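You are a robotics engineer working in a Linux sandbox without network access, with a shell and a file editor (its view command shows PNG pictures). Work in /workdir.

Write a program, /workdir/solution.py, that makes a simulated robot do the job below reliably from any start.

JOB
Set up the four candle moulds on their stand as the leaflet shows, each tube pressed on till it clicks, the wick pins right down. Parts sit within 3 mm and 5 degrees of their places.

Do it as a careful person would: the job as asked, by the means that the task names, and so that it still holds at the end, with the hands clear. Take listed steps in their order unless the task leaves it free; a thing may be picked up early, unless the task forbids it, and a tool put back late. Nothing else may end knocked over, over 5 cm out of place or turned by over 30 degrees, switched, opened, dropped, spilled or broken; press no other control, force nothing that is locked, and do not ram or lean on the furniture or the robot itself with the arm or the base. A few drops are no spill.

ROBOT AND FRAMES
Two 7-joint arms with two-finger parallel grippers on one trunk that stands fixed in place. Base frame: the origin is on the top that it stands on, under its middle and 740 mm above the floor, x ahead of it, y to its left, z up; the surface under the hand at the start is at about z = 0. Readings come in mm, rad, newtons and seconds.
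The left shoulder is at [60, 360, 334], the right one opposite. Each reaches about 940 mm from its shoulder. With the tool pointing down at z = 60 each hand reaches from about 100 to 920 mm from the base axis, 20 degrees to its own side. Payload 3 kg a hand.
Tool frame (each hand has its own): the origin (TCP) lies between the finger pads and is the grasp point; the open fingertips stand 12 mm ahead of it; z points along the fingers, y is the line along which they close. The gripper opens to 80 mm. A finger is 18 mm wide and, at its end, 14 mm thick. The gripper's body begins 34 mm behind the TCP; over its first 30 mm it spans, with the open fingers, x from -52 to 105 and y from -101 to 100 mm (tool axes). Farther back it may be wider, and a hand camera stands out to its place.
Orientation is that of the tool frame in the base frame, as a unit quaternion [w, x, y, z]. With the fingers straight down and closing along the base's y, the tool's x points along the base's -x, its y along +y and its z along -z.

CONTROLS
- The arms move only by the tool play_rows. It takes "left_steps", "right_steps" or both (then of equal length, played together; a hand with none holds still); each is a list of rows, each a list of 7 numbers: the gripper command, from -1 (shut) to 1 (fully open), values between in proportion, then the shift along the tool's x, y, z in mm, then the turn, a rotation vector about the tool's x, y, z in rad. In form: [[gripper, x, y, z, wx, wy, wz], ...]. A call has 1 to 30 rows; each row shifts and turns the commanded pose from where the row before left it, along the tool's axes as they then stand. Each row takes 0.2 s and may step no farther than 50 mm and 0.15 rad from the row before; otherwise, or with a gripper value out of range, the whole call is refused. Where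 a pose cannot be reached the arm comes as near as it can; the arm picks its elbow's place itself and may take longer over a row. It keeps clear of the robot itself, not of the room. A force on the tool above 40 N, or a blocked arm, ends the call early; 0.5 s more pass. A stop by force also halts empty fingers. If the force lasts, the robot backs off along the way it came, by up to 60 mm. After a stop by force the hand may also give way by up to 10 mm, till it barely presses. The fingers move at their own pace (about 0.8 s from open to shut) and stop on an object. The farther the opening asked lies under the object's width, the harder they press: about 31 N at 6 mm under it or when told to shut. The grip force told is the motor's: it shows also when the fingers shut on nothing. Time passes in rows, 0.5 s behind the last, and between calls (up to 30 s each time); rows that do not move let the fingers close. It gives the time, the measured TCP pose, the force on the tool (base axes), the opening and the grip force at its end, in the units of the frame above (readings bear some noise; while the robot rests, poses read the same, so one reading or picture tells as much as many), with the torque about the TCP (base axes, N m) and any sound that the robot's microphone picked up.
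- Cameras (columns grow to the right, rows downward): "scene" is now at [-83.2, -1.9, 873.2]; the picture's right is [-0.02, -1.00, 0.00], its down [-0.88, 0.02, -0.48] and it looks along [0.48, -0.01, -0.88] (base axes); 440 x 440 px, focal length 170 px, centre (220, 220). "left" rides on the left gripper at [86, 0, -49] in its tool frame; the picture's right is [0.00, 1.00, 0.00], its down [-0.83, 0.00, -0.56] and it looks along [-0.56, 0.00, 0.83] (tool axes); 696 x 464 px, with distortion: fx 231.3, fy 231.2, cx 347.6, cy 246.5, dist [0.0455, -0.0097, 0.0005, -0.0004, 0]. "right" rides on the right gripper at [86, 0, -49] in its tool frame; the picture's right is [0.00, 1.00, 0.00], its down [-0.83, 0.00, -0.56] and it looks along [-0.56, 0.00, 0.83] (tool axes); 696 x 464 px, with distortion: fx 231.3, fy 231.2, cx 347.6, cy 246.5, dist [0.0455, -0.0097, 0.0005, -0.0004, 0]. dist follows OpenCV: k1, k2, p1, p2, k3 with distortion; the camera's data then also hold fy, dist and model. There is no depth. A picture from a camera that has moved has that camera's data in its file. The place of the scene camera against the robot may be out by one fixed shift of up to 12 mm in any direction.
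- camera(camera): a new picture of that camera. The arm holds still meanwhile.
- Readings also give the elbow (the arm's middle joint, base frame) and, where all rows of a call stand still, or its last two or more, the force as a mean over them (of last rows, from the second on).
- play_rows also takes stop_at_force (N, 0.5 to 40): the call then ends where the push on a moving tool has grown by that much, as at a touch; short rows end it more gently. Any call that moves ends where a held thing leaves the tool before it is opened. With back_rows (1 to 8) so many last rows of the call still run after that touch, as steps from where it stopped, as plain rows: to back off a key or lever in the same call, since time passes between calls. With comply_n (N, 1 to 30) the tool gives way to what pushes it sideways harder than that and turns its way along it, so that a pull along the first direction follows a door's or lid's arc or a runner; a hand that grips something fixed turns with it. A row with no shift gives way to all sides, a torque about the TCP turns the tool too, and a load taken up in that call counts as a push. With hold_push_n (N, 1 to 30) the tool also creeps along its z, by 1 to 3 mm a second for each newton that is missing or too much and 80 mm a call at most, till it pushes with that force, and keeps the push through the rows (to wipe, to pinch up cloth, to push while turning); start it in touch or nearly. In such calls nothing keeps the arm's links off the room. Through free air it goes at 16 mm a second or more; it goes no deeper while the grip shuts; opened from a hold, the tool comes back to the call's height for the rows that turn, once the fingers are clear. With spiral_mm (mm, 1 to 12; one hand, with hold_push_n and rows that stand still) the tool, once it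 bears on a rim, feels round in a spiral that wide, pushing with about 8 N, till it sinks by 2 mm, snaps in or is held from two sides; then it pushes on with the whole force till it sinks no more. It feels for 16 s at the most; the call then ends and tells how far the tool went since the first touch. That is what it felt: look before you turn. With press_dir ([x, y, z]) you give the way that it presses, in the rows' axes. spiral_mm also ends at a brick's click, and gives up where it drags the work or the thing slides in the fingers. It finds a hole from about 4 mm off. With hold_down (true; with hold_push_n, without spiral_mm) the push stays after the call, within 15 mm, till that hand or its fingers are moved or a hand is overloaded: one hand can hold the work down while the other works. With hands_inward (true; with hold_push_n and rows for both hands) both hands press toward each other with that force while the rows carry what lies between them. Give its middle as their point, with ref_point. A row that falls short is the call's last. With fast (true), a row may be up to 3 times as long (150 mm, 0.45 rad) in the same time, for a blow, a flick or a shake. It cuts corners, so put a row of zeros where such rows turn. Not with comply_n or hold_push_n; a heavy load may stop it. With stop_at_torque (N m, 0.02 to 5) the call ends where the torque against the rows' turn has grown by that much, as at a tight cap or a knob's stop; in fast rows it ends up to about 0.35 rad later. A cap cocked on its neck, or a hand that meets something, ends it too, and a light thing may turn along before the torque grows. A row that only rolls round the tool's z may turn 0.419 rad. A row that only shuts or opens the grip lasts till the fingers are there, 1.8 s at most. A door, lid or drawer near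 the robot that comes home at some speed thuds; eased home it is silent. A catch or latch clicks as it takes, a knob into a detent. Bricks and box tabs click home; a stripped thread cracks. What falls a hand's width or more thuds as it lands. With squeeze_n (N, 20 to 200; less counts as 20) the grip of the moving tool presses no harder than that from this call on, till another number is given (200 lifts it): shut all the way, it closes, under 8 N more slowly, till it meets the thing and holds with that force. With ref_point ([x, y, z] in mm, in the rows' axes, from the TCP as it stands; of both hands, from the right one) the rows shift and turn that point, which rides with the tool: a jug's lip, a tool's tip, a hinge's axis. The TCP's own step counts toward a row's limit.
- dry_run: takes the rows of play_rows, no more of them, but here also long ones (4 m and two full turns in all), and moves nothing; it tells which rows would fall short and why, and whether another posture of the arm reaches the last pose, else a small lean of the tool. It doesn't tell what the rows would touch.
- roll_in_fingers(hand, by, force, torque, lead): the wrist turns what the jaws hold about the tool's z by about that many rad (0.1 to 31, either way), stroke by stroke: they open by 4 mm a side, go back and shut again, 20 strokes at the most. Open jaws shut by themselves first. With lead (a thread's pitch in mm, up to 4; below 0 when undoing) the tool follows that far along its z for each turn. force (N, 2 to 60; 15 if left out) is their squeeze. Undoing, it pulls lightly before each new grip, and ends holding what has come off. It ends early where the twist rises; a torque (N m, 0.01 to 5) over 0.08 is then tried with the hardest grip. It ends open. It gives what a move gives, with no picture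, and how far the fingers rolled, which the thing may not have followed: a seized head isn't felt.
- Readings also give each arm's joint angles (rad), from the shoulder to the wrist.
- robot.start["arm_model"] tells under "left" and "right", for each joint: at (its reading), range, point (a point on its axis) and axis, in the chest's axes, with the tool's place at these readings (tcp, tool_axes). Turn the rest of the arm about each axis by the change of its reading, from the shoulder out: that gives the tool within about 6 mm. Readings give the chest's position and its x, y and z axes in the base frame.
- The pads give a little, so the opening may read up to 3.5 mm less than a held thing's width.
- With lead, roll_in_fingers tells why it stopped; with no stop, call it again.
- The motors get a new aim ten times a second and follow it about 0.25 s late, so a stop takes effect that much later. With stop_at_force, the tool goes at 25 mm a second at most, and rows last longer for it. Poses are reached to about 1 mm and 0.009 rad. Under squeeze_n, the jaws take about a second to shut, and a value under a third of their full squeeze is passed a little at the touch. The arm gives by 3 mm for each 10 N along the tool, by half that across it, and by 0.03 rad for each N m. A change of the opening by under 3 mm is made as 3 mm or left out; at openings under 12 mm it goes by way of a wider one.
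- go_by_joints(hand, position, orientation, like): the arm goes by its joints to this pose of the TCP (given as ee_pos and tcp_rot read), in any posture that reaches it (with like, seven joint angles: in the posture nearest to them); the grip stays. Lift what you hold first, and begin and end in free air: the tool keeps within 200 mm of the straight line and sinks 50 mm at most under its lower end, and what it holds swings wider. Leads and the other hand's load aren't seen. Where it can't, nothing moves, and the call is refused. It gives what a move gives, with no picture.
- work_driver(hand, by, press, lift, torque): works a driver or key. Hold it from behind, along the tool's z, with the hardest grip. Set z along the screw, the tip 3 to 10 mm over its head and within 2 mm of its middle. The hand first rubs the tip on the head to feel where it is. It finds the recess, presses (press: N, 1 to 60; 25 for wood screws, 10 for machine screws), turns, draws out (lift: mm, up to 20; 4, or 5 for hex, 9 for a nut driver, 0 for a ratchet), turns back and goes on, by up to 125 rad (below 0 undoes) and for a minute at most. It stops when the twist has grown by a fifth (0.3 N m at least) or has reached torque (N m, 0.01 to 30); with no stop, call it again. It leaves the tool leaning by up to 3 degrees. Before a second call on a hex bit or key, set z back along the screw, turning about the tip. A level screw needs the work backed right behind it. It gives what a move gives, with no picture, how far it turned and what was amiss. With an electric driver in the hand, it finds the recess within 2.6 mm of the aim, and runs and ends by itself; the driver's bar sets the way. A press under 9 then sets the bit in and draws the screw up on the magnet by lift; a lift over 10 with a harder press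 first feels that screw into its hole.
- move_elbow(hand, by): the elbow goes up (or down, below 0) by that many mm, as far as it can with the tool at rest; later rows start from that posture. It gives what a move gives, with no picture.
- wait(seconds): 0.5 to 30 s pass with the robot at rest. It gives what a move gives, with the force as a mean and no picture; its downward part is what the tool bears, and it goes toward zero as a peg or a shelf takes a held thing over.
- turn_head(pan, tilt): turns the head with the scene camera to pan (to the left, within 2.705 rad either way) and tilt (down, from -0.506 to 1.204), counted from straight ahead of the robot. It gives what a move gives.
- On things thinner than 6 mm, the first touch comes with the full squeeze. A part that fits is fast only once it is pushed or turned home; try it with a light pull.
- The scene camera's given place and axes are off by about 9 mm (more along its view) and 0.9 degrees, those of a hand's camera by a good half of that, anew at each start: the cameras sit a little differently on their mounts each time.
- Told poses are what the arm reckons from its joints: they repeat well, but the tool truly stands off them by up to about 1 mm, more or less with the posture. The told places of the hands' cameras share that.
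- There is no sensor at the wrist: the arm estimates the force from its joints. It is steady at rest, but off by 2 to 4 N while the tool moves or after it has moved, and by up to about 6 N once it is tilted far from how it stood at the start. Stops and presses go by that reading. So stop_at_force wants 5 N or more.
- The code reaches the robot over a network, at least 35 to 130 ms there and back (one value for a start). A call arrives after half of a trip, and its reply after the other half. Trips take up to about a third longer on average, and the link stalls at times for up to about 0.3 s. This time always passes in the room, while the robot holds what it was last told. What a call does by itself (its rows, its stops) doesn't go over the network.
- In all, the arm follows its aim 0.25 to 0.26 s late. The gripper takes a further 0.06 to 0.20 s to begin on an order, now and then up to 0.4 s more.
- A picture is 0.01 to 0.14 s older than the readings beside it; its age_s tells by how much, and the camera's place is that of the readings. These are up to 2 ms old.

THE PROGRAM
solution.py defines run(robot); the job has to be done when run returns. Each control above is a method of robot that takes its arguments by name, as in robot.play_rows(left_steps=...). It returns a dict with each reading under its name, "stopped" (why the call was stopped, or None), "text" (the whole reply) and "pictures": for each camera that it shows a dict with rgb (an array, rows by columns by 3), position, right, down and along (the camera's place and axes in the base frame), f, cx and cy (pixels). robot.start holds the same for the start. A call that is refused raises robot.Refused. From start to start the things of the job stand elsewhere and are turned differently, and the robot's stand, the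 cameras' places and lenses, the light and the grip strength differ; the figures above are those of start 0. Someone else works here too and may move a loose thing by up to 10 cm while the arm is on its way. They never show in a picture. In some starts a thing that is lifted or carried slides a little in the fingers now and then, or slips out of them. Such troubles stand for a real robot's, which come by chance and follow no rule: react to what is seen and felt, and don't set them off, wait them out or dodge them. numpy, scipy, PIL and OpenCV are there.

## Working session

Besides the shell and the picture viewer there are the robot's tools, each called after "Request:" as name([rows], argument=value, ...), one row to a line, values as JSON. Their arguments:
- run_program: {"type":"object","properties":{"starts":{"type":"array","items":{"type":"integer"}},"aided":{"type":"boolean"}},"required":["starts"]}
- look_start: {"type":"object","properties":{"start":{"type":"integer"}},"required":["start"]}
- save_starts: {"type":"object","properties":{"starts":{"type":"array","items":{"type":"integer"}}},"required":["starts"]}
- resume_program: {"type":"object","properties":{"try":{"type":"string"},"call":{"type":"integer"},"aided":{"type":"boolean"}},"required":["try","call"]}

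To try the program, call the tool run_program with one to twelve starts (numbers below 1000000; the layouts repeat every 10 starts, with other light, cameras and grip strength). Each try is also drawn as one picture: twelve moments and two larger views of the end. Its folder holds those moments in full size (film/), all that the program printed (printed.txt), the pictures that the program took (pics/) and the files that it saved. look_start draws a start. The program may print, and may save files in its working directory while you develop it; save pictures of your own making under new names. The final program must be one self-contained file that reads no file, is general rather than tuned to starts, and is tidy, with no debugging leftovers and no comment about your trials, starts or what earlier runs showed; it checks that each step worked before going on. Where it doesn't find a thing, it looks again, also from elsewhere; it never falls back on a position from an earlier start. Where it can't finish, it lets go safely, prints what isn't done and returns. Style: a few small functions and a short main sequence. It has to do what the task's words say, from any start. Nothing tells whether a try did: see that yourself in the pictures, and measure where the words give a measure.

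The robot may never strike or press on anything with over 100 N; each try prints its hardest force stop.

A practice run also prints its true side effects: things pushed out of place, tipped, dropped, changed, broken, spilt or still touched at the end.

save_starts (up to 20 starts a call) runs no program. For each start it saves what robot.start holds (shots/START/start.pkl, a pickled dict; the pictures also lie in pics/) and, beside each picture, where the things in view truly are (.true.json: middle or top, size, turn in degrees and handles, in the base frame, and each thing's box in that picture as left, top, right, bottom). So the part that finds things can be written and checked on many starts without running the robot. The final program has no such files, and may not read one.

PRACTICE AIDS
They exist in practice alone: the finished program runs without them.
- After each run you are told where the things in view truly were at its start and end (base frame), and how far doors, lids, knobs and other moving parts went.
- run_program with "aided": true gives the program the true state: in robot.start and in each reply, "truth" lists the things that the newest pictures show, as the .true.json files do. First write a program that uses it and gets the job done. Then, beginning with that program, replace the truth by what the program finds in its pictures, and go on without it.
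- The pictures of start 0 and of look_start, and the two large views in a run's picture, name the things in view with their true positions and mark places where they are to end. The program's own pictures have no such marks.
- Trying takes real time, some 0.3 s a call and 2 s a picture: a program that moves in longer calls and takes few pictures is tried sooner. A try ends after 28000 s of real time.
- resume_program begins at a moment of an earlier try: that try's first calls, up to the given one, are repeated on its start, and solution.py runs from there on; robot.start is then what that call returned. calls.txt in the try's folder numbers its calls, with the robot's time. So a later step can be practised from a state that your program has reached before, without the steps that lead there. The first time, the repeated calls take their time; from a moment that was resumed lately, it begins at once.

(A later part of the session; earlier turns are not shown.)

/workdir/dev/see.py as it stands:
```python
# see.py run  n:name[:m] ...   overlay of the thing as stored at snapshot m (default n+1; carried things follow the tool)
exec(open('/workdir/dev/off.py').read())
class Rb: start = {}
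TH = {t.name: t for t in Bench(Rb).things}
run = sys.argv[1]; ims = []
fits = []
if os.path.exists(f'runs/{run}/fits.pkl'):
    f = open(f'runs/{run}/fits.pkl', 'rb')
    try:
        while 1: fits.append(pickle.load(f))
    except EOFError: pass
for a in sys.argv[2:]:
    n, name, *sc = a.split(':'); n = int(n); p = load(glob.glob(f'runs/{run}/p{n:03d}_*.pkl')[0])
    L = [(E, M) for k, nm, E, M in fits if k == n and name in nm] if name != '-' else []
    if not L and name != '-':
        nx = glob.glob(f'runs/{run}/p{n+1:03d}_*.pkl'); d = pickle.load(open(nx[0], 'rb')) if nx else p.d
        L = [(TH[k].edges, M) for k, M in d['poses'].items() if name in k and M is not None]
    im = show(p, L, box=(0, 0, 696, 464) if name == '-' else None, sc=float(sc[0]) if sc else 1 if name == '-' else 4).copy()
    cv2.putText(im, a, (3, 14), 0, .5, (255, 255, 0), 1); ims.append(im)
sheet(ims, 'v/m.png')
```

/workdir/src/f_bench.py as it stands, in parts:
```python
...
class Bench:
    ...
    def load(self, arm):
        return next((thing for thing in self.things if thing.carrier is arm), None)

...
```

Request:
run_program(starts=[100,101,102,103,104,105,106,107,108,109], aided=true)

```text
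start 100: the program ran to its end; ended at 1293 s after 851 calls; force stops 0; side effects: none; picture: runs/020_start100/film.png
truly, at the start (base frame, mm): candle mould stand middle [322.0, 34.0, 70.0], turned -88.0 degrees; round foot middle [466.0, 178.0, 13.0], turned -63.0 degrees; square foot middle [297.0, 291.0, 13.0], turned -84.0 degrees; hexagonal foot middle [345.0, 366.0, 13.0], turned -77.0 degrees; oval foot middle [412.0, 369.0, 13.0], turned -86.0 degrees; wick bar middle [203.0, 129.0, 7.0], turned -95.0 degrees; wick pin middle [564.0, 365.0, 77.0], turned -122.0 degrees; wick pin middle [543.0, 331.0, 77.0], turned -122.0 degrees; wick pin middle [522.0, 296.0, 77.0], turned -122.0 degrees; wick pin middle [501.0, 262.0, 77.0], turned -122.0 degrees; round tube middle [192.0, -282.0, 40.0], turned -105.0 degrees; square tube middle [365.0, -338.0, 40.0], turned -111.0 degrees; hexagonal tube middle [227.0, -177.0, 40.0], turned -87.0 degrees; oval tube middle [246.0, -287.0, 40.0], turned -84.0 degrees; leaflet middle [552.0, -106.0, 133.0], turned -89.0 degrees; pin block middle [531.0, 313.0, 25.0], turned -122.0 degrees
truly, at the end (base frame, mm): candle mould stand middle [322.0, 34.0, 70.0], turned -88.0 degrees; round foot middle [317.0, 142.0, 24.0], turned 145.0 degrees; square foot middle [320.0, 68.0, 24.0], turned 92.0 degrees; hexagonal foot middle [323.0, -2.0, 24.0], turned -148.0 degrees; oval foot middle [326.0, -73.0, 24.0], turned -87.0 degrees; wick bar middle [160.0, 119.0, 7.0], turned -90.0 degrees; wick pin middle [564.0, 365.0, 77.0], turned -122.0 degrees; wick pin middle [543.0, 331.0, 77.0], turned -122.0 degrees; wick pin middle [522.0, 296.0, 77.0], turned -122.0 degrees; wick pin middle [501.0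, 262.0, 77.0], turned -122.0 degrees; round tube middle [317.0, 142.0, 67.0], turned -164.0 degrees; square tube middle [362.0, -332.0, 40.0], turned -111.0 degrees; hexagonal tube middle [227.0, -177.0, 40.0], turned -87.0 degrees; oval tube middle [246.0, -287.0, 40.0], turned -84.0 degrees; pin block middle [531.0, 313.0, 25.0], turned -122.0 degrees; square candle middle [660.0, -510.0, 41.0], turned -70.0 degrees
Looking again: a part slipped out of the right hand.
LOST square foot [298. 292. 156.]
Looking again: the square tube did not go in.
Looking again: the square tube did not go in.
Looking again: the square tube did not go in.
Looking again: the square tube did not go in.
Not done: too many tries.

start 101: the program ran to its end; ended at 727 s after 598 calls; force stops 0; side effects: none; picture: runs/020_start101/film.png
truly, at the start (base frame, mm): candle mould stand middle [301.0, 39.0, 70.0], turned -98.0 degrees; round foot middle [363.0, 272.0, 13.0], turned -105.0 degrees; square foot middle [257.0, 264.0, 13.0], turned -95.0 degrees; hexagonal foot middle [352.0, 385.0, 13.0], turned -109.0 degrees; oval foot middle [255.0, 397.0, 13.0], turned -107.0 degrees; wick pin middle [471.0, 410.0, 77.0], turned -87.0 degrees; wick pin middle [473.0, 370.0, 77.0], turned -88.0 degrees; wick pin middle [475.0, 330.0, 77.0], turned -87.0 degrees; wick pin middle [477.0, 290.0, 77.0], turned -87.0 degrees; square tube middle [452.0, -275.0, 40.0], turned -98.0 degrees; hexagonal tube middle [276.0, -227.0, 40.0], turned -103.0 degrees; oval tube middle [365.0, -220.0, 40.0], turned -113.0 degrees; leaflet middle [588.0, 21.0, 133.0], turned -76.0 degrees; pin block middle [473.0, 349.0, 25.0], turned -87.0 degrees
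truly, at the end (base frame, mm): candle mould stand middle [301.0, 39.0, 70.0], turned -98.0 degrees; square foot middle [306.0, 75.0, 24.0], turned -98.0 degrees; hexagonal foot middle [296.0, 4.0, 24.0], turned 142.0 degrees; oval foot middle [288.0, -67.0, 24.0], turned -97.0 degrees; wick bar middle [301.0, 39.0, 129.0], turned -98.0 degrees; wick pin middle [288.0, -68.0, 83.0], turned -98.0 degrees; wick pin middle [296.0, 4.0, 83.0], turned -98.0 degrees; hexagonal tube middle [296.0, 4.0, 67.0], turned -158.0 degrees; oval tube middle [288.0, -67.0, 67.0], turned -97.0 degrees; pin block middle [472.0, 349.0, 25.0], turned -88.0 degrees; square candle middle [660.0, -510.0, 41.0], turned -70.0 degrees; hexagonal candle middle [660.0, -430.0, 41.0], turned -90.0 degrees
Looking again: the stand was not seen.

start 102: the program ran to its end; ended at 597 s after 496 calls; force stops 0; side effects: none; picture: runs/020_start102/film.png
truly, at the start (base frame, mm): candle mould stand middle [307.0, 25.0, 70.0], turned -87.0 degrees; round foot middle [351.0, 264.0, 13.0], turned -104.0 degrees; hexagonal foot middle [347.0, 364.0, 13.0], turned -76.0 degrees; wick pin middle [477.0, 359.0, 77.0], turned -103.0 degrees; wick pin middle [468.0, 320.0, 77.0], turned -103.0 degrees; wick pin middle [459.0, 281.0, 77.0], turned -103.0 degrees; wick pin middle [450.0, 242.0, 77.0], turned -103.0 degrees; round tube middle [207.0, -250.0, 40.0], turned -121.0 degrees; square tube middle [368.0, -354.0, 40.0], turned -84.0 degrees; hexagonal tube middle [296.0, -221.0, 40.0], turned -96.0 degrees; oval tube middle [372.0, -269.0, 40.0], turned -61.0 degrees; leaflet middle [584.0, -72.0, 133.0], turned -76.0 degrees; pin block middle [463.0, 300.0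, 25.0], turned -103.0 degrees
truly, at the end (base frame, mm): candle mould stand middle [307.0, 25.0, 70.0], turned -87.0 degrees; hexagonal foot middle [310.0, -12.0, 24.0], turned -147.0 degrees; oval foot middle [314.0, -84.0, 24.0], turned -87.0 degrees; wick bar middle [308.0, 25.0, 129.0], turned -87.0 degrees; wick pin middle [314.0, -83.0, 84.0], turned -89.0 degrees; wick pin middle [310.0, -11.0, 83.0], turned -87.0 degrees; round tube middle [301.0, 133.0, 67.0], turned 136.0 degrees; square tube middle [306.0, 60.0, 67.0], turned 3.0 degrees; hexagonal tube middle [310.0, -12.0, 67.0], turned -27.0 degrees; oval tube middle [314.0, -84.0, 67.0], turned 93.0 degrees; pin block middle [462.0, 300.0, 25.0], turned -103.0 degrees; square candle middle [660.0, -510.0, 41.0], turned -70.0 degrees; hexagonal candle middle [660.0, -430.0, 41.0], turned -90.0 degrees

start 103: the program ran to its end; ended at 652 s after 512 calls; force stops 0; side effects: none; picture: runs/020_start103/film.png
truly, at the start (base frame, mm): candle mould stand middle [295.0, 4.0, 70.0], turned -84.0 degrees; round foot middle [367.0, 261.0, 13.0], turned -105.0 degrees; hexagonal foot middle [368.0, 382.0, 13.0], turned -125.0 degrees; wick bar middle [168.0, -20.0, 7.0], turned -80.0 degrees; wick pin middle [461.0, 369.0, 77.0], turned -55.0 degrees; wick pin middle [483.0, 336.0, 77.0], turned -55.0 degrees; wick pin middle [506.0, 303.0, 77.0], turned -55.0 degrees; wick pin middle [529.0, 270.0, 77.0], turned -55.0 degrees; pin block middle [495.0, 318.0, 25.0], turned -55.0 degrees; leaflet middle [578.0, -11.0, 133.0], turned -108.0 degrees
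truly, at the end (base frame, mm): candle mould stand middle [295.0, 4.0, 70.0], turned -84.0 degrees; hexagonal foot middle [299.0, -32.0, 24.0], turned 155.0 degrees; oval foot middle [305.0, -104.0, 24.0], turned -83.0 degrees; wick bar middle [294.0, 4.0, 129.0], turned -84.0 degrees; wick pin middle [305.0, -103.0, 83.0], turned -115.0 degrees; wick pin middle [298.0, -32.0, 83.0], turned -84.0 degrees; square tube middle [291.0, 39.0, 67.0], turned 5.0 degrees; hexagonal tube middle [299.0, -32.0, 67.0], turned -145.0 degrees; oval tube middle [305.0, -104.0, 67.0], turned -85.0 degrees; pin block middle [494.0, 318.0, 25.0], turned -55.0 degrees; square candle middle [660.0, -510.0, 41.0], turned -70.0 degrees; hexagonal candle middle [660.0, -430.0, 41.0], turned -90.0 degrees

start 104: the program ran to its end; ended at 701 s after 578 calls; force stops 0; side effects: none; picture: runs/020_start104/film.png
truly, at the start (base frame, mm): candle mould stand middle [292.0, 49.0, 70.0], turned -92.0 degrees; round foot middle [376.0, 285.0, 13.0], turned -74.0 degrees; square foot middle [152.0, 247.0, 13.0], turned -124.0 degrees; hexagonal foot middle [423.0, 365.0, 13.0], turned -100.0 degrees; oval foot middle [190.0, 341.0, 13.0], turned -83.0 degrees; wick bar middle [186.0, 11.0, 7.0], turned -86.0 degrees; wick pin middle [530.0, 406.0, 77.0], turned -100.0 degrees; wick pin middle [523.0, 367.0, 77.0], turned -100.0 degrees; wick pin middle [516.0, 327.0, 77.0], turned -100.0 degrees; wick pin middle [509.0, 288.0, 77.0], turned -100.0 degrees; round tube middle [170.0, -292.0, 40.0], turned -113.0 degrees; square tube middle [438.0, -239.0, 40.0], turned -126.0 degrees; hexagonal tube middle [259.0, -184.0, 40.0], turned -79.0 degrees; oval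 tube middle [443.0, -153.0, 40.0], turned -126.0 degrees; hexagonal candle middle [660.0, -380.0, 41.0], turned -90.0 degrees; square candle middle [660.0, -460.0, 41.0], turned -70.0 degrees
truly, at the end (base frame, mm): candle mould stand middle [292.0, 49.0, 70.0], turned -92.0 degrees; square foot middle [293.0, 85.0, 24.0], turned 178.0 degrees; hexagonal foot middle [291.0, 13.0, 24.0], turned -152.0 degrees; oval foot middle [288.0, -59.0, 24.0], turned -91.0 degrees; wick bar middle [292.0, 50.0, 129.0], turned -92.0 degrees; wick pin middle [288.0, -58.0, 84.0], turned -91.0 degrees; wick pin middle [291.0, 14.0, 84.0], turned -92.0 degrees; round tube middle [295.0, 157.0, 67.0], turned -179.0 degrees; square tube middle [293.0, 85.0, 67.0], turned -92.0 degrees; hexagonal tube middle [291.0, 13.0, 67.0], turned -92.0 degrees; oval tube middle [288.0, -59.0, 67.0], turned -92.0 degrees; pin block middle [518.0, 346.0, 25.0], turned -100.0 degrees; square candle middle [660.0, -460.0, 41.0], turned -70.0 degrees

start 105: the program ran to its end; ended at 362 s after 261 calls; force stops 0; side effects: none; picture: runs/020_start105/film.png
truly, at the start (base frame, mm): candle mould stand middle [265.0, 39.0, 70.0], turned -94.0 degrees; round foot middle [311.0, 288.0, 13.0], turned -92.0 degrees; square foot middle [222.0, 287.0, 13.0], turned -72.0 degrees; hexagonal foot middle [314.0, 397.0, 13.0], turned -74.0 degrees; oval foot middle [214.0, 405.0, 13.0], turned -118.0 degrees; wick bar middle [141.0, 56.0, 7.0], turned -97.0 degrees; wick pin middle [451.0, 377.0, 77.0], turned -104.0 degrees; wick pin middle [442.0, 339.0, 77.0], turned -104.0 degrees; wick pin middle [432.0, 300.0, 77.0], turned -104.0 degrees; wick pin middle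 [423.0, 261.0, 77.0], turned -104.0 degrees; round tube middle [296.0, -308.0, 40.0], turned -107.0 degrees; square tube middle [409.0, -276.0, 40.0], turned -85.0 degrees; hexagonal tube middle [185.0, -210.0, 40.0], turned -123.0 degrees; oval tube middle [335.0, -206.0, 40.0], turned -84.0 degrees; leaflet middle [575.0, -87.0, 133.0], turned -90.0 degrees; pin block middle [436.0, 318.0, 25.0], turned -104.0 degrees
truly, at the end (base frame, mm): candle mould stand middle [265.0, 39.0, 70.0], turned -94.0 degrees; round foot middle [273.0, 147.0, 24.0], turned -87.0 degrees; square foot middle [268.0, 75.0, 24.0], turned -94.0 degrees; hexagonal foot middle [262.0, 4.0, 24.0], turned -154.0 degrees; oval foot middle [258.0, -67.0, 24.0], turned -93.0 degrees; wick bar middle [282.0, 322.0, 7.0], turned -135.0 degrees; wick pin middle [442.0, 339.0, 77.0], turned -104.0 degrees; wick pin middle [432.0, 300.0, 77.0], turned -104.0 degrees; wick pin middle [423.0, 261.0, 77.0], turned -104.0 degrees; round tube middle [296.0, -308.0, 40.0], turned -107.0 degrees; square tube middle [409.0, -276.0, 40.0], turned -85.0 degrees; hexagonal tube middle [185.0, -210.0, 40.0], turned -123.0 degrees; oval tube middle [335.0, -206.0, 40.0], turned -84.0 degrees; pin block middle [436.0, 318.0, 25.0], turned -104.0 degrees
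Not done: the right hand did not get where it should.

start 106: the program ran to its end; ended at 264 s after 206 calls; force stops 0; side effects: none; picture: runs/020_start106/film.png
truly, at the start (base frame, mm): candle mould stand middle [257.0, 0.0, 70.0], turned -99.0 degrees; round foot middle [301.0, 253.0, 13.0], turned -77.0 degrees; square foot middle [223.0, 276.0, 13.0], turned -112.0 degrees; hexagonal foot middle [318.0, 345.0, 13.0], turned -85.0 degrees; oval foot middle [145.0, 243.0, 13.0], turned -59.0 degrees; wick bar middle [133.0, -51.0, 7.0], turned -94.0 degrees; wick pin middle [405.0, 385.0, 77.0], turned -65.0 degrees; wick pin middle [422.0, 349.0, 77.0], turned -65.0 degrees; wick pin middle [439.0, 313.0, 77.0], turned -65.0 degrees; wick pin middle [456.0, 277.0, 77.0], turned -65.0 degrees; round tube middle [186.0, -297.0, 40.0], turned -102.0 degrees; square tube middle [419.0, -338.0, 40.0], turned -119.0 degrees; hexagonal tube middle [233.0, -252.0, 40.0], turned -81.0 degrees; oval tube middle [406.0, -217.0, 40.0], turned -109.0 degrees; pin block middle [430.0, 330.0, 25.0], turned -65.0 degrees; leaflet middle [575.0, -122.0, 133.0], turned -90.0 degrees
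truly, at the end (base frame, mm): candle mould stand middle [257.0, 0.0, 70.0], turned -99.0 degrees; round foot middle [273.0, 106.0, 24.0], turned -60.0 degrees; square foot middle [262.0, 35.0, 24.0], turned 171.0 degrees; hexagonal foot middle [251.0, -36.0, 24.0], turned -99.0 degrees; oval foot middle [241.0, -106.0, 24.0], turned 83.0 degrees; wick bar middle [133.0, -51.0, 7.0], turned -94.0 degrees; round tube middle [186.0, -297.0, 40.0], turned -102.0 degrees; square tube middle [419.0, -338.0, 40.0], turned -119.0 degrees; hexagonal tube middle [233.0, -252.0, 40.0], turned -81.0 degrees; oval tube middle [406.0, -217.0, 40.0], turned -109.0 degrees; square candle middle [610.0, -510.0, 41.0], turned -70.0 degrees; hexagonal candle middle [610.0, -430.0, 41.0], turned -90.0 degrees
)
    ~~~~^^^^^^^^^^^^^^^^^^^^^^^^^^^^^^^^^^^^^^^^
  File "solution.py", line 983, in work
    carry_out(bench, way)
    ~~~~~~~~~^^^^^^^^^^^^
  File "solution.py", line 1118, in carry_out
    return _carry(bench, way)
  File "solution.py", line 1031, in g
    try: r = f(*a, **k)
             ~^^^^^^^^^
  File "solution.py", line 936, in carry_out
    origin = take(bench, way)
  File "solution.py", line 820, in take
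    if length((bench.solids() - planned)[:, :2]).max() > 6:
               ~~~~~~~~~~~~~~~^~~~~~~~~
ValueError: operands could not be broadcast together with shapes (30,7) (29,7)

start 107: the program ran to its end; ended at 1051 s after 839 calls; force stops 0; side effects: none; picture: runs/020_start107/film.png
truly, at the start (base frame, mm): candle mould stand middle [331.0, 21.0, 70.0], turned -94.0 degrees; round foot middle [373.0, 267.0, 13.0], turned -81.0 degrees; square foot middle [299.0, 264.0, 13.0], turned -57.0 degrees; hexagonal foot middle [370.0, 354.0, 13.0], turned -75.0 degrees; oval foot middle [252.0, 395.0, 13.0], turned -96.0 degrees; wick bar middle [213.0, 127.0, 7.0], turned -88.0 degrees; wick pin middle [455.0, 319.0, 77.0], turned -91.0 degrees; wick pin middle [455.0, 279.0, 77.0], turned -91.0 degrees; wick pin middle [454.0, 239.0, 77.0], turned -91.0 degrees; wick pin middle [453.0, 199.0, 77.0], turned -91.0 degrees; round tube middle [226.0, -329.0, 40.0], turned -97.0 degrees; square tube middle [349.0, -300.0, 40.0], turned -96.0 degrees; hexagonal tube middle [202.0, -243.0, 40.0], turned -116.0 degrees; oval tube middle [329.0, -208.0, 40.0], turned -96.0 degrees; leaflet middle [563.0, -93.0, 133.0], turned -106.0 degrees; pin block middle [453.0, 258.0, 25.0], turned -91.0 degrees
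truly, at the end (base frame, mm): candle mould stand middle [331.0, 21.0, 70.0], turned -94.0 degrees; round foot middle [338.0, 128.0, 24.0], turned -68.0 degrees; square foot middle [334.0, 56.0, 24.0], turned -94.0 degrees; hexagonal foot middle [328.0, -16.0, 24.0], turned -154.0 degrees; oval foot middle [324.0, -87.0, 24.0], turned -94.0 degrees; wick bar middle [330.0, 21.0, 129.0], turned -94.0 degrees; wick pin middle [455.0, 319.0, 77.0], turned -91.0 degrees; wick pin middle [519.0, 273.0, 5.0], turned 176.0 degrees; wick pin middle [333.0, 57.0, 83.0], turned -94.0 degrees; wick pin middle [338.0, 129.0, 83.0], turned -95.0 degrees; round tube middle [338.0, 128.0, 67.0], turned -153.0 degrees; square tube middle [334.0, 56.0, 67.0], turned -4.0 degrees; hexagonal tube middle [328.0, -16.0, 67.0], turned -94.0 degrees; oval tube middle [324.0, -87.0, 67.0], turned -94.0 degrees; square candle middle [660.0, -510.0, 41.0], turned -70.0 degrees; pin block middle [453.0, 258.0, 25.0], turned -91.0 degrees
Looking again: the hexagonal mould's pin did not go in.
Looking again: the hexagonal mould's pin did not go in.
Looking again: the hexagonal mould's pin did not go in.
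Looking again: the hexagonal mould's pin was not seen.
Not done: too many tries.

start 108: the program ran to its end; ended at 747 s after 591 calls; force stops 0; side effects: none; picture: runs/020_start108/film.png
truly, at the start (base frame, mm): candle mould stand middle [294.0, 51.0, 70.0], turned -92.0 degrees; round foot middle [363.0, 297.0, 13.0], turned -97.0 degrees; square foot middle [283.0, 329.0, 13.0], turned -59.0 degrees; hexagonal foot middle [371.0, 418.0, 13.0], turned -85.0 degrees; oval foot middle [197.0, 369.0, 13.0], turned -102.0 degrees; wick bar middle [170.0, 40.0, 7.0], turned -77.0 degrees; wick pin middle [447.0, 410.0, 77.0], turned -55.0 degrees; wick pin middle [470.0, 378.0, 77.0], turned -55.0 degrees; wick pin middle [493.0, 345.0, 77.0], turned -55.0 degrees; wick pin middle [516.0, 312.0, 77.0], turned -55.0 degrees; round tube middle [236.0, -306.0, 40.0], turned -123.0 degrees; square tube middle [348.0, -299.0, 40.0], turned -69.0 degrees; hexagonal tube middle [196.0, -189.0, 40.0], turned -74.0 degrees; oval tube middle [305.0, -175.0, 40.0], turned -87.0 degrees; leaflet middle [573.0, -22.0, 133.0], turned -108.0 degrees; pin block middle [481.0, 360.0, 25.0], turned -55.0 degrees
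truly, at the end (base frame, mm): candle mould stand middle [294.0, 51.0, 70.0], turned -92.0 degrees; square foot middle [295.0, 87.0, 24.0], turned -92.0 degrees; hexagonal foot middle [293.0, 16.0, 24.0], turned -152.0 degrees; oval foot middle [289.0, -56.0, 24.0], turned 87.0 degrees; wick bar middle [294.0, 52.0, 129.0], turned -92.0 degrees; wick pin middle [290.0, -56.0, 84.0], turned -91.0 degrees; wick pin middle [293.0, 17.0, 84.0], turned -115.0 degrees; round tube middle [298.0, 159.0, 67.0], turned -180.0 degrees; square tube middle [295.0, 87.0, 67.0], turned -2.0 degrees; hexagonal tube middle [293.0, 16.0, 67.0], turned 28.0 degrees; oval tube middle [289.0, -56.0, 67.0], turned 88.0 degrees; pin block middle [481.0, 360.0, 25.0], turned -55.0 degrees; square candle middle [660.0, -460.0, 41.0], turned -70.0 degrees
Looking again: a part slipped out of the right hand.
LOST square foot [340. 299. 142.]

start 109: the program ran to its end; ended at 589 s after 463 calls; force stops 0; side effects: none; picture: runs/020_start109/film.png
truly, at the start (base frame, mm): candle mould stand middle [324.0, 18.0, 70.0], turned -80.0 degrees; round foot middle [467.0, 173.0, 13.0], turned -76.0 degrees; square foot middle [175.0, 228.0, 13.0], turned -66.0 degrees; hexagonal foot middle [382.0, 301.0, 13.0], turned -91.0 degrees; oval foot middle [287.0, 252.0, 13.0], turned -104.0 degrees; wick bar middle [158.0, -22.0, 7.0], turned -99.0 degrees; wick pin middle [518.0, 364.0, 77.0], turned -95.0 degrees; wick pin middle [515.0, 324.0, 77.0], turned -95.0 degrees; wick pin middle [511.0, 284.0, 77.0], turned -95.0 degrees; wick pin middle [507.0, 244.0, 77.0], turned -95.0 degrees; round tube middle [238.0, -352.0, 40.0], turned -106.0 degrees; square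 tube middle [350.0, -314.0, 40.0], turned -54.0 degrees; hexagonal tube middle [249.0, -223.0, 40.0], turned -64.0 degrees; oval tube middle [416.0, -216.0, 40.0], turned -79.0 degrees; leaflet middle [576.0, -138.0, 133.0], turned -95.0 degrees; pin block middle [512.0, 303.0, 25.0], turned -95.0 degrees
truly, at the end (base frame, mm): candle mould stand middle [324.0, 18.0, 70.0], turned -80.0 degrees; round foot middle [305.0, 124.0, 24.0], turned -107.0 degrees; square foot middle [318.0, 53.0, 24.0], turned -80.0 degrees; hexagonal foot middle [330.0, -18.0, 24.0], turned -140.0 degrees; oval foot middle [342.0, -90.0, 24.0], turned -80.0 degrees; wick bar middle [324.0, 18.0, 129.0], turned -80.0 degrees; wick pin middle [342.0, -89.0, 83.0], turned -80.0 degrees; wick pin middle [329.0, -17.0, 84.0], turned -55.0 degrees; wick pin middle [306.0, 124.0, 83.0], turned -80.0 degrees; round tube middle [305.0, 124.0, 67.0], turned 173.0 degrees; square tube middle [318.0, 53.0, 67.0], turned 100.0 degrees; hexagonal tube middle [330.0, -18.0, 67.0], turned -20.0 degrees; oval tube middle [342.0, -90.0, 67.0], turned -81.0 degrees; pin block middle [512.0, 303.0, 25.0], turned -95.0 degrees; square candle middle [660.0, -510.0, 41.0], turned -70.0 degrees; hexagonal candle middle [660.0, -430.0, 41.0], turned -90.0 degrees
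```

```bash
cd /workdir; python dev/sum.py '020*' 2>&1 | cut -c1-260; grep -h LOSS runs/020*/log.txt | cut -c1-200; echo; grep -v DRY runs/020_start100/log.txt | grep -A28 'carry_out.*square foot' | tail -22 | cut -c1-210; grep -v DRY runs/020_start100/log.txt | grep -m1 -A24 'carry_out.*square tube' | cut -c1-210
```

```text
start100  roufL squfRm squfRSLIP#m squfR>mm squfRm squfR!S hexfL ovafL wicbR> routL squtR@@@@# squtR@@@@# squtL@@@@# squtR@@@@# | minag 0.29 worst 404.1 round pin [] square foot z11.0 t180 square tube z0.0 t0 square pin [] hexagonal tube z0.0 t0 hexagonal pin 
start101  roufL squfR hexfL ovafL> ovafL routL squtRm squtR hextL# hextL ovatR wicbR@ roupL squpL hexpL ovapL | minag 0.30 worst 2.2 cpu 57.3 elb 457.9
start102  roufR squfR@ hexfL ovafR> ovafL routL squtR hextL ovatR wicbR@ roupR squpL hexpL ovapL!10 | minag 0.42 worst 1.8 bar cpu 55.2 elb 461.9
start103  roufR squfR> squfR hexfL ovafR> ovafL wicbL> routL squtL hextL ovatR wicbL@ roupL squpL hexpL ovapL | minag 0.54 worst 1.4 cpu 79.7 elb 456.1
start104  roufR squfR hexfL ovafR> ovafL wicbR> routL squtR hextL ovatR@ wicbR@ roupL squpL hexpL ovapL | minag 0.45 worst 0.8 cpu 93.0 elb 462.9
start105  roufR squfR hexfL ovafL> ovafL> ovafL wicbR> | minag 0.63 worst 455.3 round tube z0.0 t0 round pin [] square tube z0.0 t0 square pin [] hexagonal tube z0.0 t0 hexagonal pin [] oval tube z0.0 t0 oval pin [] bar cpu 63.2 elb 462.2
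start106  roufR squfR hexfR ovafR> ovafR wicbL># | minag 0.57 worst 413.1 round tube z0.0 t0 round pin [] square tube z0.0 t0 square pin [] hexagonal tube z0.0 t0 hexagonal pin [] oval tube z0.0 t0 oval pin [] bar cpu 45.9 elb 435.0
start107  roufR squfR> squfR hexfL ovafL> ovafL routL squtL hextL ovatL wicbR@ roupR squpL hexpL!11# hexpL!117!114!116!115!42# hexpL hexpL!121!119!117!117!47# hexpR# | minag 0.52 worst 1.2 hexagonal pin [] oval pin [] bar cpu 69.1 elb 462.9
start108  roufR squfRm squfR squfRSLIP# squfR hexfL ovafR> ovafLU routL squtL hextL ovatL wicbR roupL squpL hexpL ovapL | minag 0.45 worst 1.5 cpu 62.8 elb 450.0
start109  roufR squfR@ hexfL ovafR> ovafL routL squtL hextL ovatR wicbL@ roupL squpL!13 hexpL ovapL | minag 0.35 worst 1.8 bar cpu 53.3 elb 468.9
 168.2 #119   LOSS 2.6 s after grip at [297.7, 291.7, 20.6] truth [('square foot', [287.0, 269.0, 13.0], 180)]
 163.8 #122   LOSS 2.7 s after grip at [340.5, 299.6, 18.2] truth []

 293.4 #217   fit35 weigh [-1.3  0.  -0.3  0.1 -0.1 -0.2] [319.8  68.9  26.8]@92.4 ([320.0, 62.0], 27.0, 92.0, 179)
 293.4 #217   fit35 locate_stand stand [ 0.3  0.2 -0.4 -0.1  0.1  0. ] agree 0.93 [322.3  34.1  -0.4]@-87.5 ([322.0, 34.0, 70.0], -88.0, 0, 0.0)
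 296.1 #219    ~ [320.4, 69.9, 30.0] [1.3, -0.7, 2.5] 43.8 stopped in row 5 (right hand): touch
 296.1 #219   lower => 0.03
 297.1 #220   grip right 58.00 => 57.80
 298.1 #222    fit36 locate_stand stand [-0.1 -0.1 -0.5 -0.   0.1 -0. ] agree 0.98 [322.1  34.2  -0.5]@-87.6 ([322.0, 34.0, 70.0], -88.0, 0, 0.0)
 298.1 #222    fit36 seated square foot [-0.2  1.9  2.2 -0.2 -0.3  0.2] agree 0.35 [322.5  70.5  12.8]@-87.4 ([321.0, 65.0, 24.0], 92.0, 180, 11.0)
 298.1 #222   seated => False
 305.8 #229  carry_out  <hexagonal foot left cost 26 lean -10 shift 0 askew -0 [344.5 367.7  20.4]@-16.9 -> [323.7  -1.8  30.8]@-87.6>
 308.0 #230   grip left 60.00 => 59.80
 312.7 #235   fit37 match hexagonal foot [-0.6 -1.   0.3  0.   0.   0.3] agree 0.68 [344.8 366.5   0.3]@43.4 ([345.0, 366.0, 13.0], -77.0, 0, 0.0)
 314.5 #237   fit38 match hexagonal foot [ 0.4 -0.5  0.4  0.   0.  -0.7] agree 0.92 [345.4 366.5   0.4]@42.7 ([345.0, 366.0, 13.0], -77.0, 0, 0.0)
 319.6 #240   grip left 0 => 45.60
 326.4 #246   fit39 weigh [ 0.6  0.6 -2.7  0.1 -0.2  0.2] [323.8  -2.  109.7]@-87.5 ([323.0, -1.0], 110.0, -148.0, 1)
 326.4 #246   fit39 locate_stand stand [-0.  -0.3  0.2 -0.   0.  -0. ] agree 0.84 [321.9  34.2   0.2]@-87.6 ([322.0, 34.0, 70.0], -88.0, 0, 0.0)
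 327.7 #248   fit40 weigh [-0.6 -0.   0.3  0.  -0.1  0. ] [323.1  -1.   28.6]@-87.4 ([323.0, 0.0], 28.0, -148.0, 1)
 327.7 #248   fit40 locate_stand stand [ 0.7  0.  -0.1 -0.   0.  -0.1] agree 0.71 [321.9  33.5  -0.1]@-87.7 ([322.0, 34.0, 70.0], -88.0, 0, 0.0)
 330.5 #250    ~ [323.4, -3.0, 33.8] [0.1, 1.2, -0.5] 45.4 stopped in row 5 (left hand): touch
 330.5 #250   lower => 0.06
 331.4 #251   grip left 60.00 => 60.40
 332.4 #253    fit41 locate_stand stand [-0.2  0.1 -0.3 -0.   0.   0. ] agree 0.88 [322.1  33.7  -0.3]@-87.7 ([322.0, 34.0, 70.0], -88.0, 0, 0.0)
 332.4 #253    fit41 seated hexagonal foot [ 0.1  0.2  0.4  0.  -0.2  0. ] agree 0.96 [323.8  -2.3  11.1]@-87.6 ([323.0, -2.0, 24.0], -148.0, 0, 11.0)
 465.8 #355  carry_out  <square tube right cost 21 lean -10 shift 0 askew -0 [ 365.7 -336.1   72.4]@-21.4 -> [320.6  69.8 100. ]@92.3>
 467.2 #356   grip right 56.40 => 56.80
 469.9 #359   fit55 match square tube [-0.5  0.3  0.1  0.   0.   0.1] agree 0.99 [ 365.2 -336.4    0.1]@68.7 ([365.0, -338.0, 40.0], -111.0, 0, 0.0)
 471.4 #361   fit56 match square tube [-0.2 -0.7 -0.1  0.   0.   0. ] agree 1.00 [ 365.8 -336.8   -0.1]@68.7 ([365.0, -338.0, 40.0], -111.0, 0, 0.0)
 476.1 #364   grip right 0 => 41.80
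 483.8 #370   fit57 weigh [-0.2 -0.2 -0.5 -0.  -0.2  0.5] [321.5  69.8  58.9]@92.9 ([322.0, 69.0], 59.0, 3.0, 1)
 483.8 #370   fit57 locate_stand stand [-0.1 -0.  -0.1 -0.  -0.   0.1] agree 0.80 [322.1  34.   -0.1]@-87.6 ([322.0, 34.0, 70.0], -88.0, 0, 0.0)
 484.9 #372   fit58 weigh [ 0.2 -0.1  0.  -0.  -0.1  0.1] [321.5  70.2  49.1]@92.5 ([321.0, 70.0], 49.0, 2.0, 1)
 484.9 #372   fit58 locate_stand stand [-0.1  0.1 -0.3 -0.   0.  -0. ] agree 0.84 [322.2  34.2  -0.3]@-87.6 ([322.0, 34.0, 70.0], -88.0, 0, 0.0)
 487.6 #374    ~ [321.3, 70.4, 109.9] [-1.5, -0.2, 0.8] 41.8 stopped in row 4 (right hand): touch
 487.6 #374   lower => 10.32
 504.5 #375   ~ [320.4, 71.2, 109.6] [-0.1, 1.6, 5.4] 41.8 the right tool went since the first touch: [-0.1, 0.6, -0.1]
 505.6 #376    ~ [321.1, 70.4, 109.7] [-1.0, 0.2, 1.5] 41.8 stopped in row 2 (right hand): touch
 505.6 #376   lower => 10.12
 507.3 #379   fit59 weigh [ 0.5  0.   0.1 -0.  -0.4 -0.2] [320.6  70.2  59.1]@92.0 ([321.0, 69.0], 59.0, 2.0, 0)
 507.3 #379   fit59 locate_stand stand [-0.2 -0.1 -0.1 -0.   0.   0. ] agree 0.89 [322.1  34.4  -0.1]@-87.6 ([322.0, 34.0, 70.0], -88.0, 0, 0.0)
 508.5 #381   fit60 weigh [ 0.3  0.   0.1 -0.  -0.1 -0. ] [321.3  70.2  48.7]@92.5 ([321.0, 70.0], 48.0, 2.0, 1)
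 508.5 #381   fit60 locate_stand stand [ 0.4  0.   0.  -0.   0.  -0. ] agree 0.82 [322.1  34.    0. ]@-87.6 ([322.0, 34.0, 70.0], -88.0, 0, 0.0)
 511.1 #383    ~ [320.5, 70.8, 109.8] [0.2, 0.1, 1.8] 41.8 stopped in row 4 (right hand): touch
 511.1 #383   lower => 10.06
 528.0 #384   ~ [321.1, 71.7, 109.5] [-1.1, -1.9, 9.6] 41.8 the right tool went since the first touch: [0.1, 0.7, -0.1]
 529.1 #385    ~ [321.1, 71.2, 109.5] [0.7, -0.7, 0.6] 41.8 stopped in row 3 (right hand): touch
 529.1 #385   lower => 9.76
 530.9 #388   fit61 weigh [-0.   0.1 -0.  -0.  -0.  -0.4] [321.1  70.8  58.9]@91.8 ([321.0, 70.0], 59.0, 2.0, 0)
 530.9 #388   fit61 locate_stand stand [-0.4 -0.  -0.2 -0.   0.  -0. ] agree 0.95 [322.1  34.4  -0.2]@-87.6 ([322.0, 34.0, 70.0], -88.0, 0, 0.0)
```

```bash
cd /workdir; echo 105; tail -8 runs/020_start105/log.txt | cut -c1-420; tail -4 runs/020_start105/elbow.txt | cut -c1-170; echo 106; grep -v DRY runs/020_start106/log.txt | head -3 | cut -c1-200;  grep -v DRY runs/020_start106/log.txt | grep -A4 'carry_out.*wick bar' | cut -c1-200; python - <<'E'
import pickle
d=pickle.load(open('/workdir/runs/020_start106/p010_right_take.pkl','rb')); print([k for k,v in d['poses'].items() if v is None])
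E
echo 107;  grep -v DRY runs/020_start107/log.txt | grep -m1 -A44 "carry_out.*hexagonal mould" | cut -c1-200
```

```text
105
 338.7 #245   fit37 match wick bar [ 0.1 -0.6 -0.   0.   0.   0. ] agree 0.74 [141.1  57.1  -0. ]@83.0 ([141.0, 56.0, 7.0], -97.0, 0, 0.0)
 343.9 #248   grip right 0 => 25.80
 350.2 #253   fit38 weigh [ 1.6 -0.7 -6.6 -0.   2.8  0.1] [278.8 318.6 145.9]@-135.1 ([280.0, 320.0], 137.0, -135.0, 3)
 354.2 #255    ~ [296.8, 336.0, 19.1] [3.0, -3.1, 0.0] 25.5 stopped in row 5 (right hand): touch
 354.2 #255   lower => -1.38
 355.2 #256   grip right 40.00 => 39.50
 361.5 #261  GO FAILED right [487.2 125.4 314.5]@168.8 [-227.1 -168.2   37.7   -2.5   -0.9  -56.2] [0.885, 0.752, 0.555, 1.168, -0.349, 1.36, -2.525] [1.0, -3.1, -1.2] ['right hand out of reach, approached as far as the arm can: row 1 (row 1: the arm would meet the other arm; short by 37.0 mm and 0.122 rad)']
 361.5 #261  END 63.266331962 elbow y 462.2
256 play_rows right [296.8, 335.9, 19.0] [218.1, -85.1, 409.9] [0.941, 1.101, 0.428, 1.241, -0.45, 0.939, -2.485]
257 play_rows right [296.2, 334.9, 68.9] [216.8, -94.7, 442.1] [0.916, 1.002, 0.457, 1.295, -0.435, 0.99, -2.484]
260 play_rows right [295.9, 334.5, 286.0] [195.9, -125.9, 517.0] [0.883, 0.75, 0.555, 1.171, -0.349, 1.358, -2.525]
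261 play_rows right [296.1, 334.9, 285.4] [195.9, -125.9, 517.0] [0.885, 0.752, 0.555, 1.168, -0.349, 1.36, -2.525]
106
   0.0 #0    survey 
  85.0 #68   carry_out  <round foot right cost 29 lean 10 shift 0 askew -0 [301.5 252.8  20.4]@109.1 -> [272.9 107.8  31.4]@126.0>
 105.6 #69    grip right 63.81 => 64.00
 251.2 #198  carry_out  <wick bar left cost 95 lean -0 shift -40 askew -0 [130.6 -89.5  15. ]@85.6 -> [400. 120.  15.]@-90.0 ASIDE>
 253.3 #199   grip left 40.00 => 40.00
 264.1 #206   fit33 match wick bar [-1.3  0.2  0.1  0.   0.  -0. ] agree 0.83 [133.4 -50.9   0.1]@85.6 ([133.0, -51.0, 7.0], -94.0, 0, 0.0)
 264.1 #206  RAISED in carry_out ValueError('operands could not be broadcast together with shapes (30,7) (29,7) ')
 264.1 #206  Traceback (most recent call last):
['square tube']
107
 526.4 #421  carry_out  <hexagonal mould's pin left cost 25 lean -0 shift 0 askew -0 [453.6 278.6 144. ]@-91.3 -> [327.6 -14.2 151.1]@-93.8>
 528.0 #422   grip left 29.94 => 29.90
 532.2 #426   fit71 match pin block [ 0.4 -0.2  0.1  0.   0.  -0.1] agree 1.00 [453.4 259.    0.1]@88.6 ([453.0, 258.0, 25.0], -91.0, 0, 0.0)
 533.6 #428   fit72 match pin block [-0.8  0.4 -0.5  0.   0.  -0. ] agree 0.98 [453.  258.2  -0.5]@88.6 ([453.0, 258.0, 25.0], -91.0, 0, 0.0)
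 538.0 #431   grip left 0 => 15.00
 544.6 #436   fit73 weigh [ 1.8  0.  -2.1  0.1 -0.7 -0. ] [328.6  19.9 156.3]@-93.9 ([329.0, 23.0], 158.0, -94.0, 1)
 544.6 #436   fit73 seat_of wick bar [ 0.3  1.5  0.   0.   0.  -0.2] agree 0.54 [331.5  21.3 122. ]@-94.0 ([331.0, 21.0, 129.0], -94.0, 2, 121.0)
 545.9 #438   fit74 weigh [ 0.2  0.1 -0.6  0.1 -0.1 -0. ] [332.3  21.7 147. ]@-93.9 ([332.0, 24.0], 150.0, -94.0, 0)
 545.9 #438   fit74 seat_of wick bar [-0.3  1.5  0.   0.   0.  -0.2] agree 0.53 [331.5  21.8 122. ]@-94.0 ([331.0, 21.0, 129.0], -94.0, 2, 121.0)
 553.4 #440    ~ [328.7, -15.5, 160.4] [-1.7, -3.2, -0.8] 15.0 stopped in row 28 (left hand): touch
 553.4 #440   lower => 6.74
 557.0 #443   fit75 weigh [ 2.2 -0.4  1.3 -0.1 -0.9  0. ] [330.8  18.  158.8]@-93.9 ([331.0, 21.0], 161.0, -93.0, 1)
 557.0 #443   fit75 seat_of wick bar [-0.2  0.9  0.   0.   0.  -0.2] agree 0.55 [330.9  21.8 122. ]@-94.0 ([331.0, 21.0, 129.0], -94.0, 1, 122.0)
 558.1 #445   fit76 weigh [ 0.1 -0.  -1.2 -0.  -0.1  0. ] [330.3  21.3 147.7]@-93.9 ([331.0, 24.0], 151.0, -93.0, 1)
 558.1 #445   fit76 seat_of wick bar [-0.2  0.6  0.   0.   0.  -0.2] agree 0.55 [330.6  21.9 122. ]@-94.0 ([331.0, 21.0, 129.0], -94.0, 1, 122.0)
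 565.3 #447    ~ [328.2, -13.9, 164.9] [-1.1, -2.6, -0.7] 15.0 stopped in row 27 (left hand): touch
 565.3 #447   lower => 11.28
 568.1 #450   fit77 weigh [ 4.1  0.2  1.4 -0.1 -1.7  0. ] [330.3  19.7 158.8]@-94.1 ([331.0, 24.0], 160.0, -91.0, 2)
 568.1 #450   fit77 seat_of wick bar [ 0.1  0.5  0.   0.   0.  -0.2] agree 0.56 [330.5  21.6 122. ]@-94.0 ([330.0, 21.0, 129.0], -94.0, 2, 121.0)
 569.3 #452   fit78 weigh [ 0.2  0.  -1.3  0.  -0.  -0. ] [329.3  20.2 147. ]@-94.1 ([330.0, 23.0], 150.0, -91.0, 1)
 569.3 #452   fit78 seat_of wick bar [ 0.1  0.3  0.   0.   0.  -0.2] agree 0.52 [330.3  21.6 122. ]@-94.0 ([330.0, 21.0, 129.0], -94.0, 2, 121.0)
 576.7 #454    ~ [328.1, -15.1, 161.9] [-0.8, -2.9, 1.0] 15.0 stopped in row 28 (left hand): touch
 576.7 #454   lower => 8.26
 579.5 #457   fit79 weigh [ 2.2 -0.4  1.  -0.1 -1.   0. ] [330.2  18.7 159.9]@-93.6 ([330.0, 22.0], 162.0, -87.0, 2)
 579.5 #457   fit79 seat_of wick bar [-0.4  0.1  0.   0.   0.  -0.2] agree 0.57 [330.1  22.  122. ]@-94.0 ([330.0, 21.0, 129.0], -94.0, 2, 121.0)
 580.7 #459   fit80 weigh [ 0.5  0.8 -0.9  0.2 -0.2 -0. ] [329.9  22.4 146.3]@-94.1 ([330.0, 25.0], 149.0, -87.0, 0)
 580.7 #459   fit80 seat_of wick bar [-0.4  0.7  0.   0.   0.  -0.2] agree 0.54 [330.8  22.  122. ]@-94.0 ([330.0, 21.0, 129.0], -94.0, 2, 121.0)
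 588.1 #461    ~ [329.0, -15.2, 161.0] [-0.8, -3.3, -1.1] 14.8 stopped in row 28 (left hand): touch
 588.1 #461   lower => 7.47
 596.4 #468   fit81 weigh [ 0.1 -0.5  1.2 -0.1 -0.1  0. ] [452.1 278.1 152.7]@-91.2 ([452.0, 279.0], 154.0, -78.0, 1)
 601.1 #470    ~ [455.2, 278.1, 143.5] [-1.1, -0.7, 0.3] 14.8 stopped in row 12 (left hand): touch
 601.1 #470   lower => -1.85
 602.2 #471   grip left 29.94 => 29.80
 603.2 #472  RAISED in carry_out NotDone("the hexagonal mould's pin did not go in")
 603.2 #472  recover 
 604.3 #473   grip left 39.80 => 39.80
 605.3 #474   grip right 39.90 => 39.90
 605.3 #474   survey 
 683.5 #534  carry_out  <hexagonal mould's pin left cost 28 lean -10 shift 0 askew -0 [454.7 278.6 139.4]@-91.3 -> [327.6 -14.2 152.5]@-93.8>
 685.3 #535   grip left 29.94 => 29.80
 692.1 #541   fit92 match hexagonal mould's pin [-0.5 -0.1 -0.7  0.   0.   0.1] agree 0.64 [454.7 279.2  -0.7]@-91.2 ([454.0, 280.0, 77.0], -78.0, 1, 6.0)
 693.6 #543   fit93 match hexagonal mould's pin [ 2.4  0.1 -1.5  0.   0.   0.7] agree 0.69 [454.7 276.8  -1.5]@-90.5 ([454.0, 280.0, 77.0], -78.0, 1, 6.0)
 698.3 #546   grip left 0 => 15.00
 704.2 #551   fit94 weigh [ 0.3 -1.5  0.8 -0.4 -0.1  0.1] [329.4  21.9 158.9]@-93.9 ([330.0, 26.0], 164.0, -81.0, 1)
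 704.2 #551   fit94 seat_of wick bar [ 1.   0.   0.   0.   0.  -0.2] agree 0.61 [330.   20.7 122. ]@-93.9 ([330.0, 21.0, 129.0], -94.0, 2, 121.0)
```

```bash
cd /workdir; python - <<'E'
import pickle,glob
for d in sorted(glob.glob('runs/020*')+glob.glob('runs/017*')):
    out=[]
    for f in sorted(glob.glob(d+'/p*.pkl')):
        p=pickle.load(open(f,'rb'))
        for t in p['truth'] or []:
            if t['name']=='wick bar' and 125<t['centre'][2]<133: out.append(f"{f.split('_')[-1][0]}{t['tilt']}")
    print(d[5:],' '.join(out[:26]))
E
grep -v DRY runs/020_start107/log.txt | grep -m1 -A22 "carry_out.*wick bar" | cut -c1-200;  grep -h -e 'lower =>' -e carry_out runs/020*/log.txt runs/017*/log.txt | grep -A1 "pin " | grep lower | awk '{printf "%s ", $NF}'
```

```text
017_start0 o0 t0 t0 a0 a0 o0 t0 t0 a0 a0 o0 t0 t0 a0 a0 a1 a1 o2 t2 t2 a2 a2 o2
017_start2 o180 t180 t180 a180 a180 o178 t178 t178 a178 a178 o180 t180 t180 a180 a180 o180 t180 t180 a180 a180 o180
017_start3 o2 t2 t2 a2 a2 o2 t2 t2 a2 a2 o0 t0 t0 a0 a0 o2 t2 t2 a2 a2 o2
017_start5 o2 t2 t2 a2 a2 a2 a2 a2 a2 o2 t2 t2 a2 a2 o2 t2 t2 a2 a2 a2 a2 o0 t0 t0 a0 a0
017_start6 o0 t0 t0 a0 a0 o0 t0 t0 a0 a0 o0 t0 t0 a0 a0 o0 t0 t0 a0 a0 o0
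017_start7 o0 t0 t0 a0 a0 o0 t0 t0 a0 a0 o0 t0 t0 a0 a0 o0 t0 t0 a0 a0 o0
017_start8 o2 t2 t2 a2 a2 o1 t1 t1 a1 a1 o2 t2 t2 a2 a2 o0 t0 t0 a0 a0 o0
017_start9 o0 t0 t0 a0 a0 o0 t0 t0 a0 a0 a2 a2 o0 t0 t0 a0 a0 a2 a2 a2 a2 a1 a1 o0 t0 t0
020_start100 
020_start101 o0 t0 t0 a0 a0 o0 t0 t0 a0 a0 o2 t2 t2 a2 a2 o0 t0 t0 a0 a0 o1
020_start102 o0 t0 t0 a0 a0 o0 t0 t0 a0 a0 o0 t0 t0 a0 a0 o0 t0 t0 a0 a0 a0 a0 a1 a1 o2
020_start103 o0 t0 t0 a0 a0 o2 t2 t2 a2 a2 o0 t0 t0 a0 a0 o0 t0 t0 a0 a0 a2 a2 o1
020_start104 o0 t0 t0 a0 a0 o1 t1 t1 a1 a1 o0 t0 t0 a0 a0 o0 t0 t0 a0 a0 o0
020_start105 
020_start106 
020_start107 o0 t0 t0 a0 a0 o2 t2 t2 a2 a2 o2 t2 t2 a2 a2 a1 a1 a2 a2 a2 a2 d2 s2 s2 s2 s2
020_start108 o0 t0 t0 a0 a0 o2 t2 t2 a2 a2 a0 a0 o0 t0 t0 a0 a0 o0 t0 t0 a0 a0 o0
020_start109 o0 t0 t0 a0 a0 o2 t2 t2 a2 a2 a1 a1 o2 t2 t2 a2 a2 o2 t2 t2 a2 a2 o1
 424.9 #342  carry_out  <wick bar right cost 30 lean -0 shift 60 askew -0 [210.3 187.3  15. ]@91.7 -> [335.7  80.6 137. ]@86.1>
 427.1 #343   grip right 40.00 => 40.40
 435.0 #349   fit56 match wick bar [-0.2  0.5 -0.8  0.   0.  -0. ] agree 0.75 [211.6 127.1  -0.8]@91.7 ([213.0, 127.0, 7.0], -88.0, 0, 0.0)
 437.1 #351   fit57 match wick bar [-0.5 -1.  -0.   0.   0.   0. ] agree 0.88 [212.7 126.6  -0. ]@91.7 ([213.0, 127.0, 7.0], -88.0, 0, 0.0)
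 442.0 #354   grip right 0 => 25.70
 446.5 #358   fit58 weigh [ 7.9  1.2 -2.8 -0.1  1.1 -0.3] [420.9  23.3 159.5]@85.7 ([421.0, 14.0], 160.0, -94.0, 0)
 446.5 #358   fit58 locate_stand stand [ 0.3 -1.9  0.1 -0.  -0.   0.1] agree 0.89 [329.7  20.5   0.1]@-93.8 ([331.0, 21.0, 70.0], -94.0, 0, 0.0)
 448.2 #360   fit59 weigh [-1.6 -0.5  0.6 -0.1 -0.5  0.2] [419.6  12.2 151.9]@86.4 ([420.0, 6.0], 150.0, -94.0, 1)
 448.2 #360   fit59 locate_stand stand [-0.9 -0.1  0.  -0.  -0.   0.1] agree 0.96 [329.6  21.4   0. ]@-93.7 ([331.0, 21.0, 70.0], -94.0, 0, 0.0)
 452.0 #362    ~ [333.4, 74.7, 155.9] [-1.9, -2.0, 3.7] 25.7 stopped in row 5 (right hand): touch
 452.0 #362   lower => 16.24
 458.6 #363   ~ [334.8, 80.9, 137.8] [-1.3, -0.5, 3.5] 25.7 the right tool went since the first touch: [1.2, 6.1, -18.3] stopped in row 1 (right hand): it sank and bears again, or is held from two sid
 459.8 #364    ~ [334.8, 80.9, 137.8] [-0.2, -1.7, 1.8] 25.7 stopped in row 2 (right hand): touch
 459.8 #364   lower => -1.86
 460.8 #365   grip right 40.00 => 39.80
 461.8 #367    fit60 locate_stand stand [-0.2  0.4  0.1 -0.  -0.  -0.1] agree 0.96 [330.   21.6   0.1]@-93.8 ([331.0, 21.0, 70.0], -94.0, 0, 0.0)
 461.8 #367    fit60 seated wick bar [-0.   0.1 -0.8 -0.3  0.2  0. ] agree 0.87 [330.1  21.7 121.3]@-93.7 ([331.0, 21.0, 129.0], -94.0, 0, 122.0)
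 461.8 #367   seated => True
 461.8 #369  carry_out  <round mould's pin right cost 25 lean -0 shift 0 askew -0 [451.  197.3 144. ]@88.9 -> [337.1 129.4 151.1]@86.2>
 463.5 #370   grip right 29.94 => 29.80
 466.3 #373   fit61 match pin block [ 1.7 -0.1 -0.2  0.   0.   0.2] agree 0.97 [452.3 259.   -0.2]@89.1 ([453.0, 258.0, 25.0], -91.0, 0, 0.0)
 468.0 #375   fit62 match pin block [-0.5 -0.4 -0.1  0.   0.   0. ] agree 0.91 [452.7 258.4  -0.1]@89.1 ([453.0, 258.0, 25.0], -91.0, 0, 0.0)
 472.8 #378   grip right 0 => 15.00
0.57 -0.68 -0.16 -0.87 2.18 3.65 3.13 8.72 0.64 4.10 -2.35 8.23 -0.21 -1.21 -0.36 -1.86 0.59 -2.35 6.74 117.70 121.21 -0.76 6.98 -1.79 -0.82 0.03 13.84 0.96 -0.87 0.34 2.15 126.12 -1.26 0.11 1.49 -0.16 -1.85 0.14 -1.41 -0.65 -0.75 8.33 -0.71 9.18 -0.93 -0.31 4.57 0.22 -0.31 2.16 -3.32 -0.90 -3.09 -1.50 -1.58 -2.01 -1.07 -0.55 12.12 6.15 -1.03 
```

```bash
cd /workdir; python dev/see.py 020_start107 73:pin:4 74:pin:4 74:bar:2 76:pin:4
```

```text
(no output)
```

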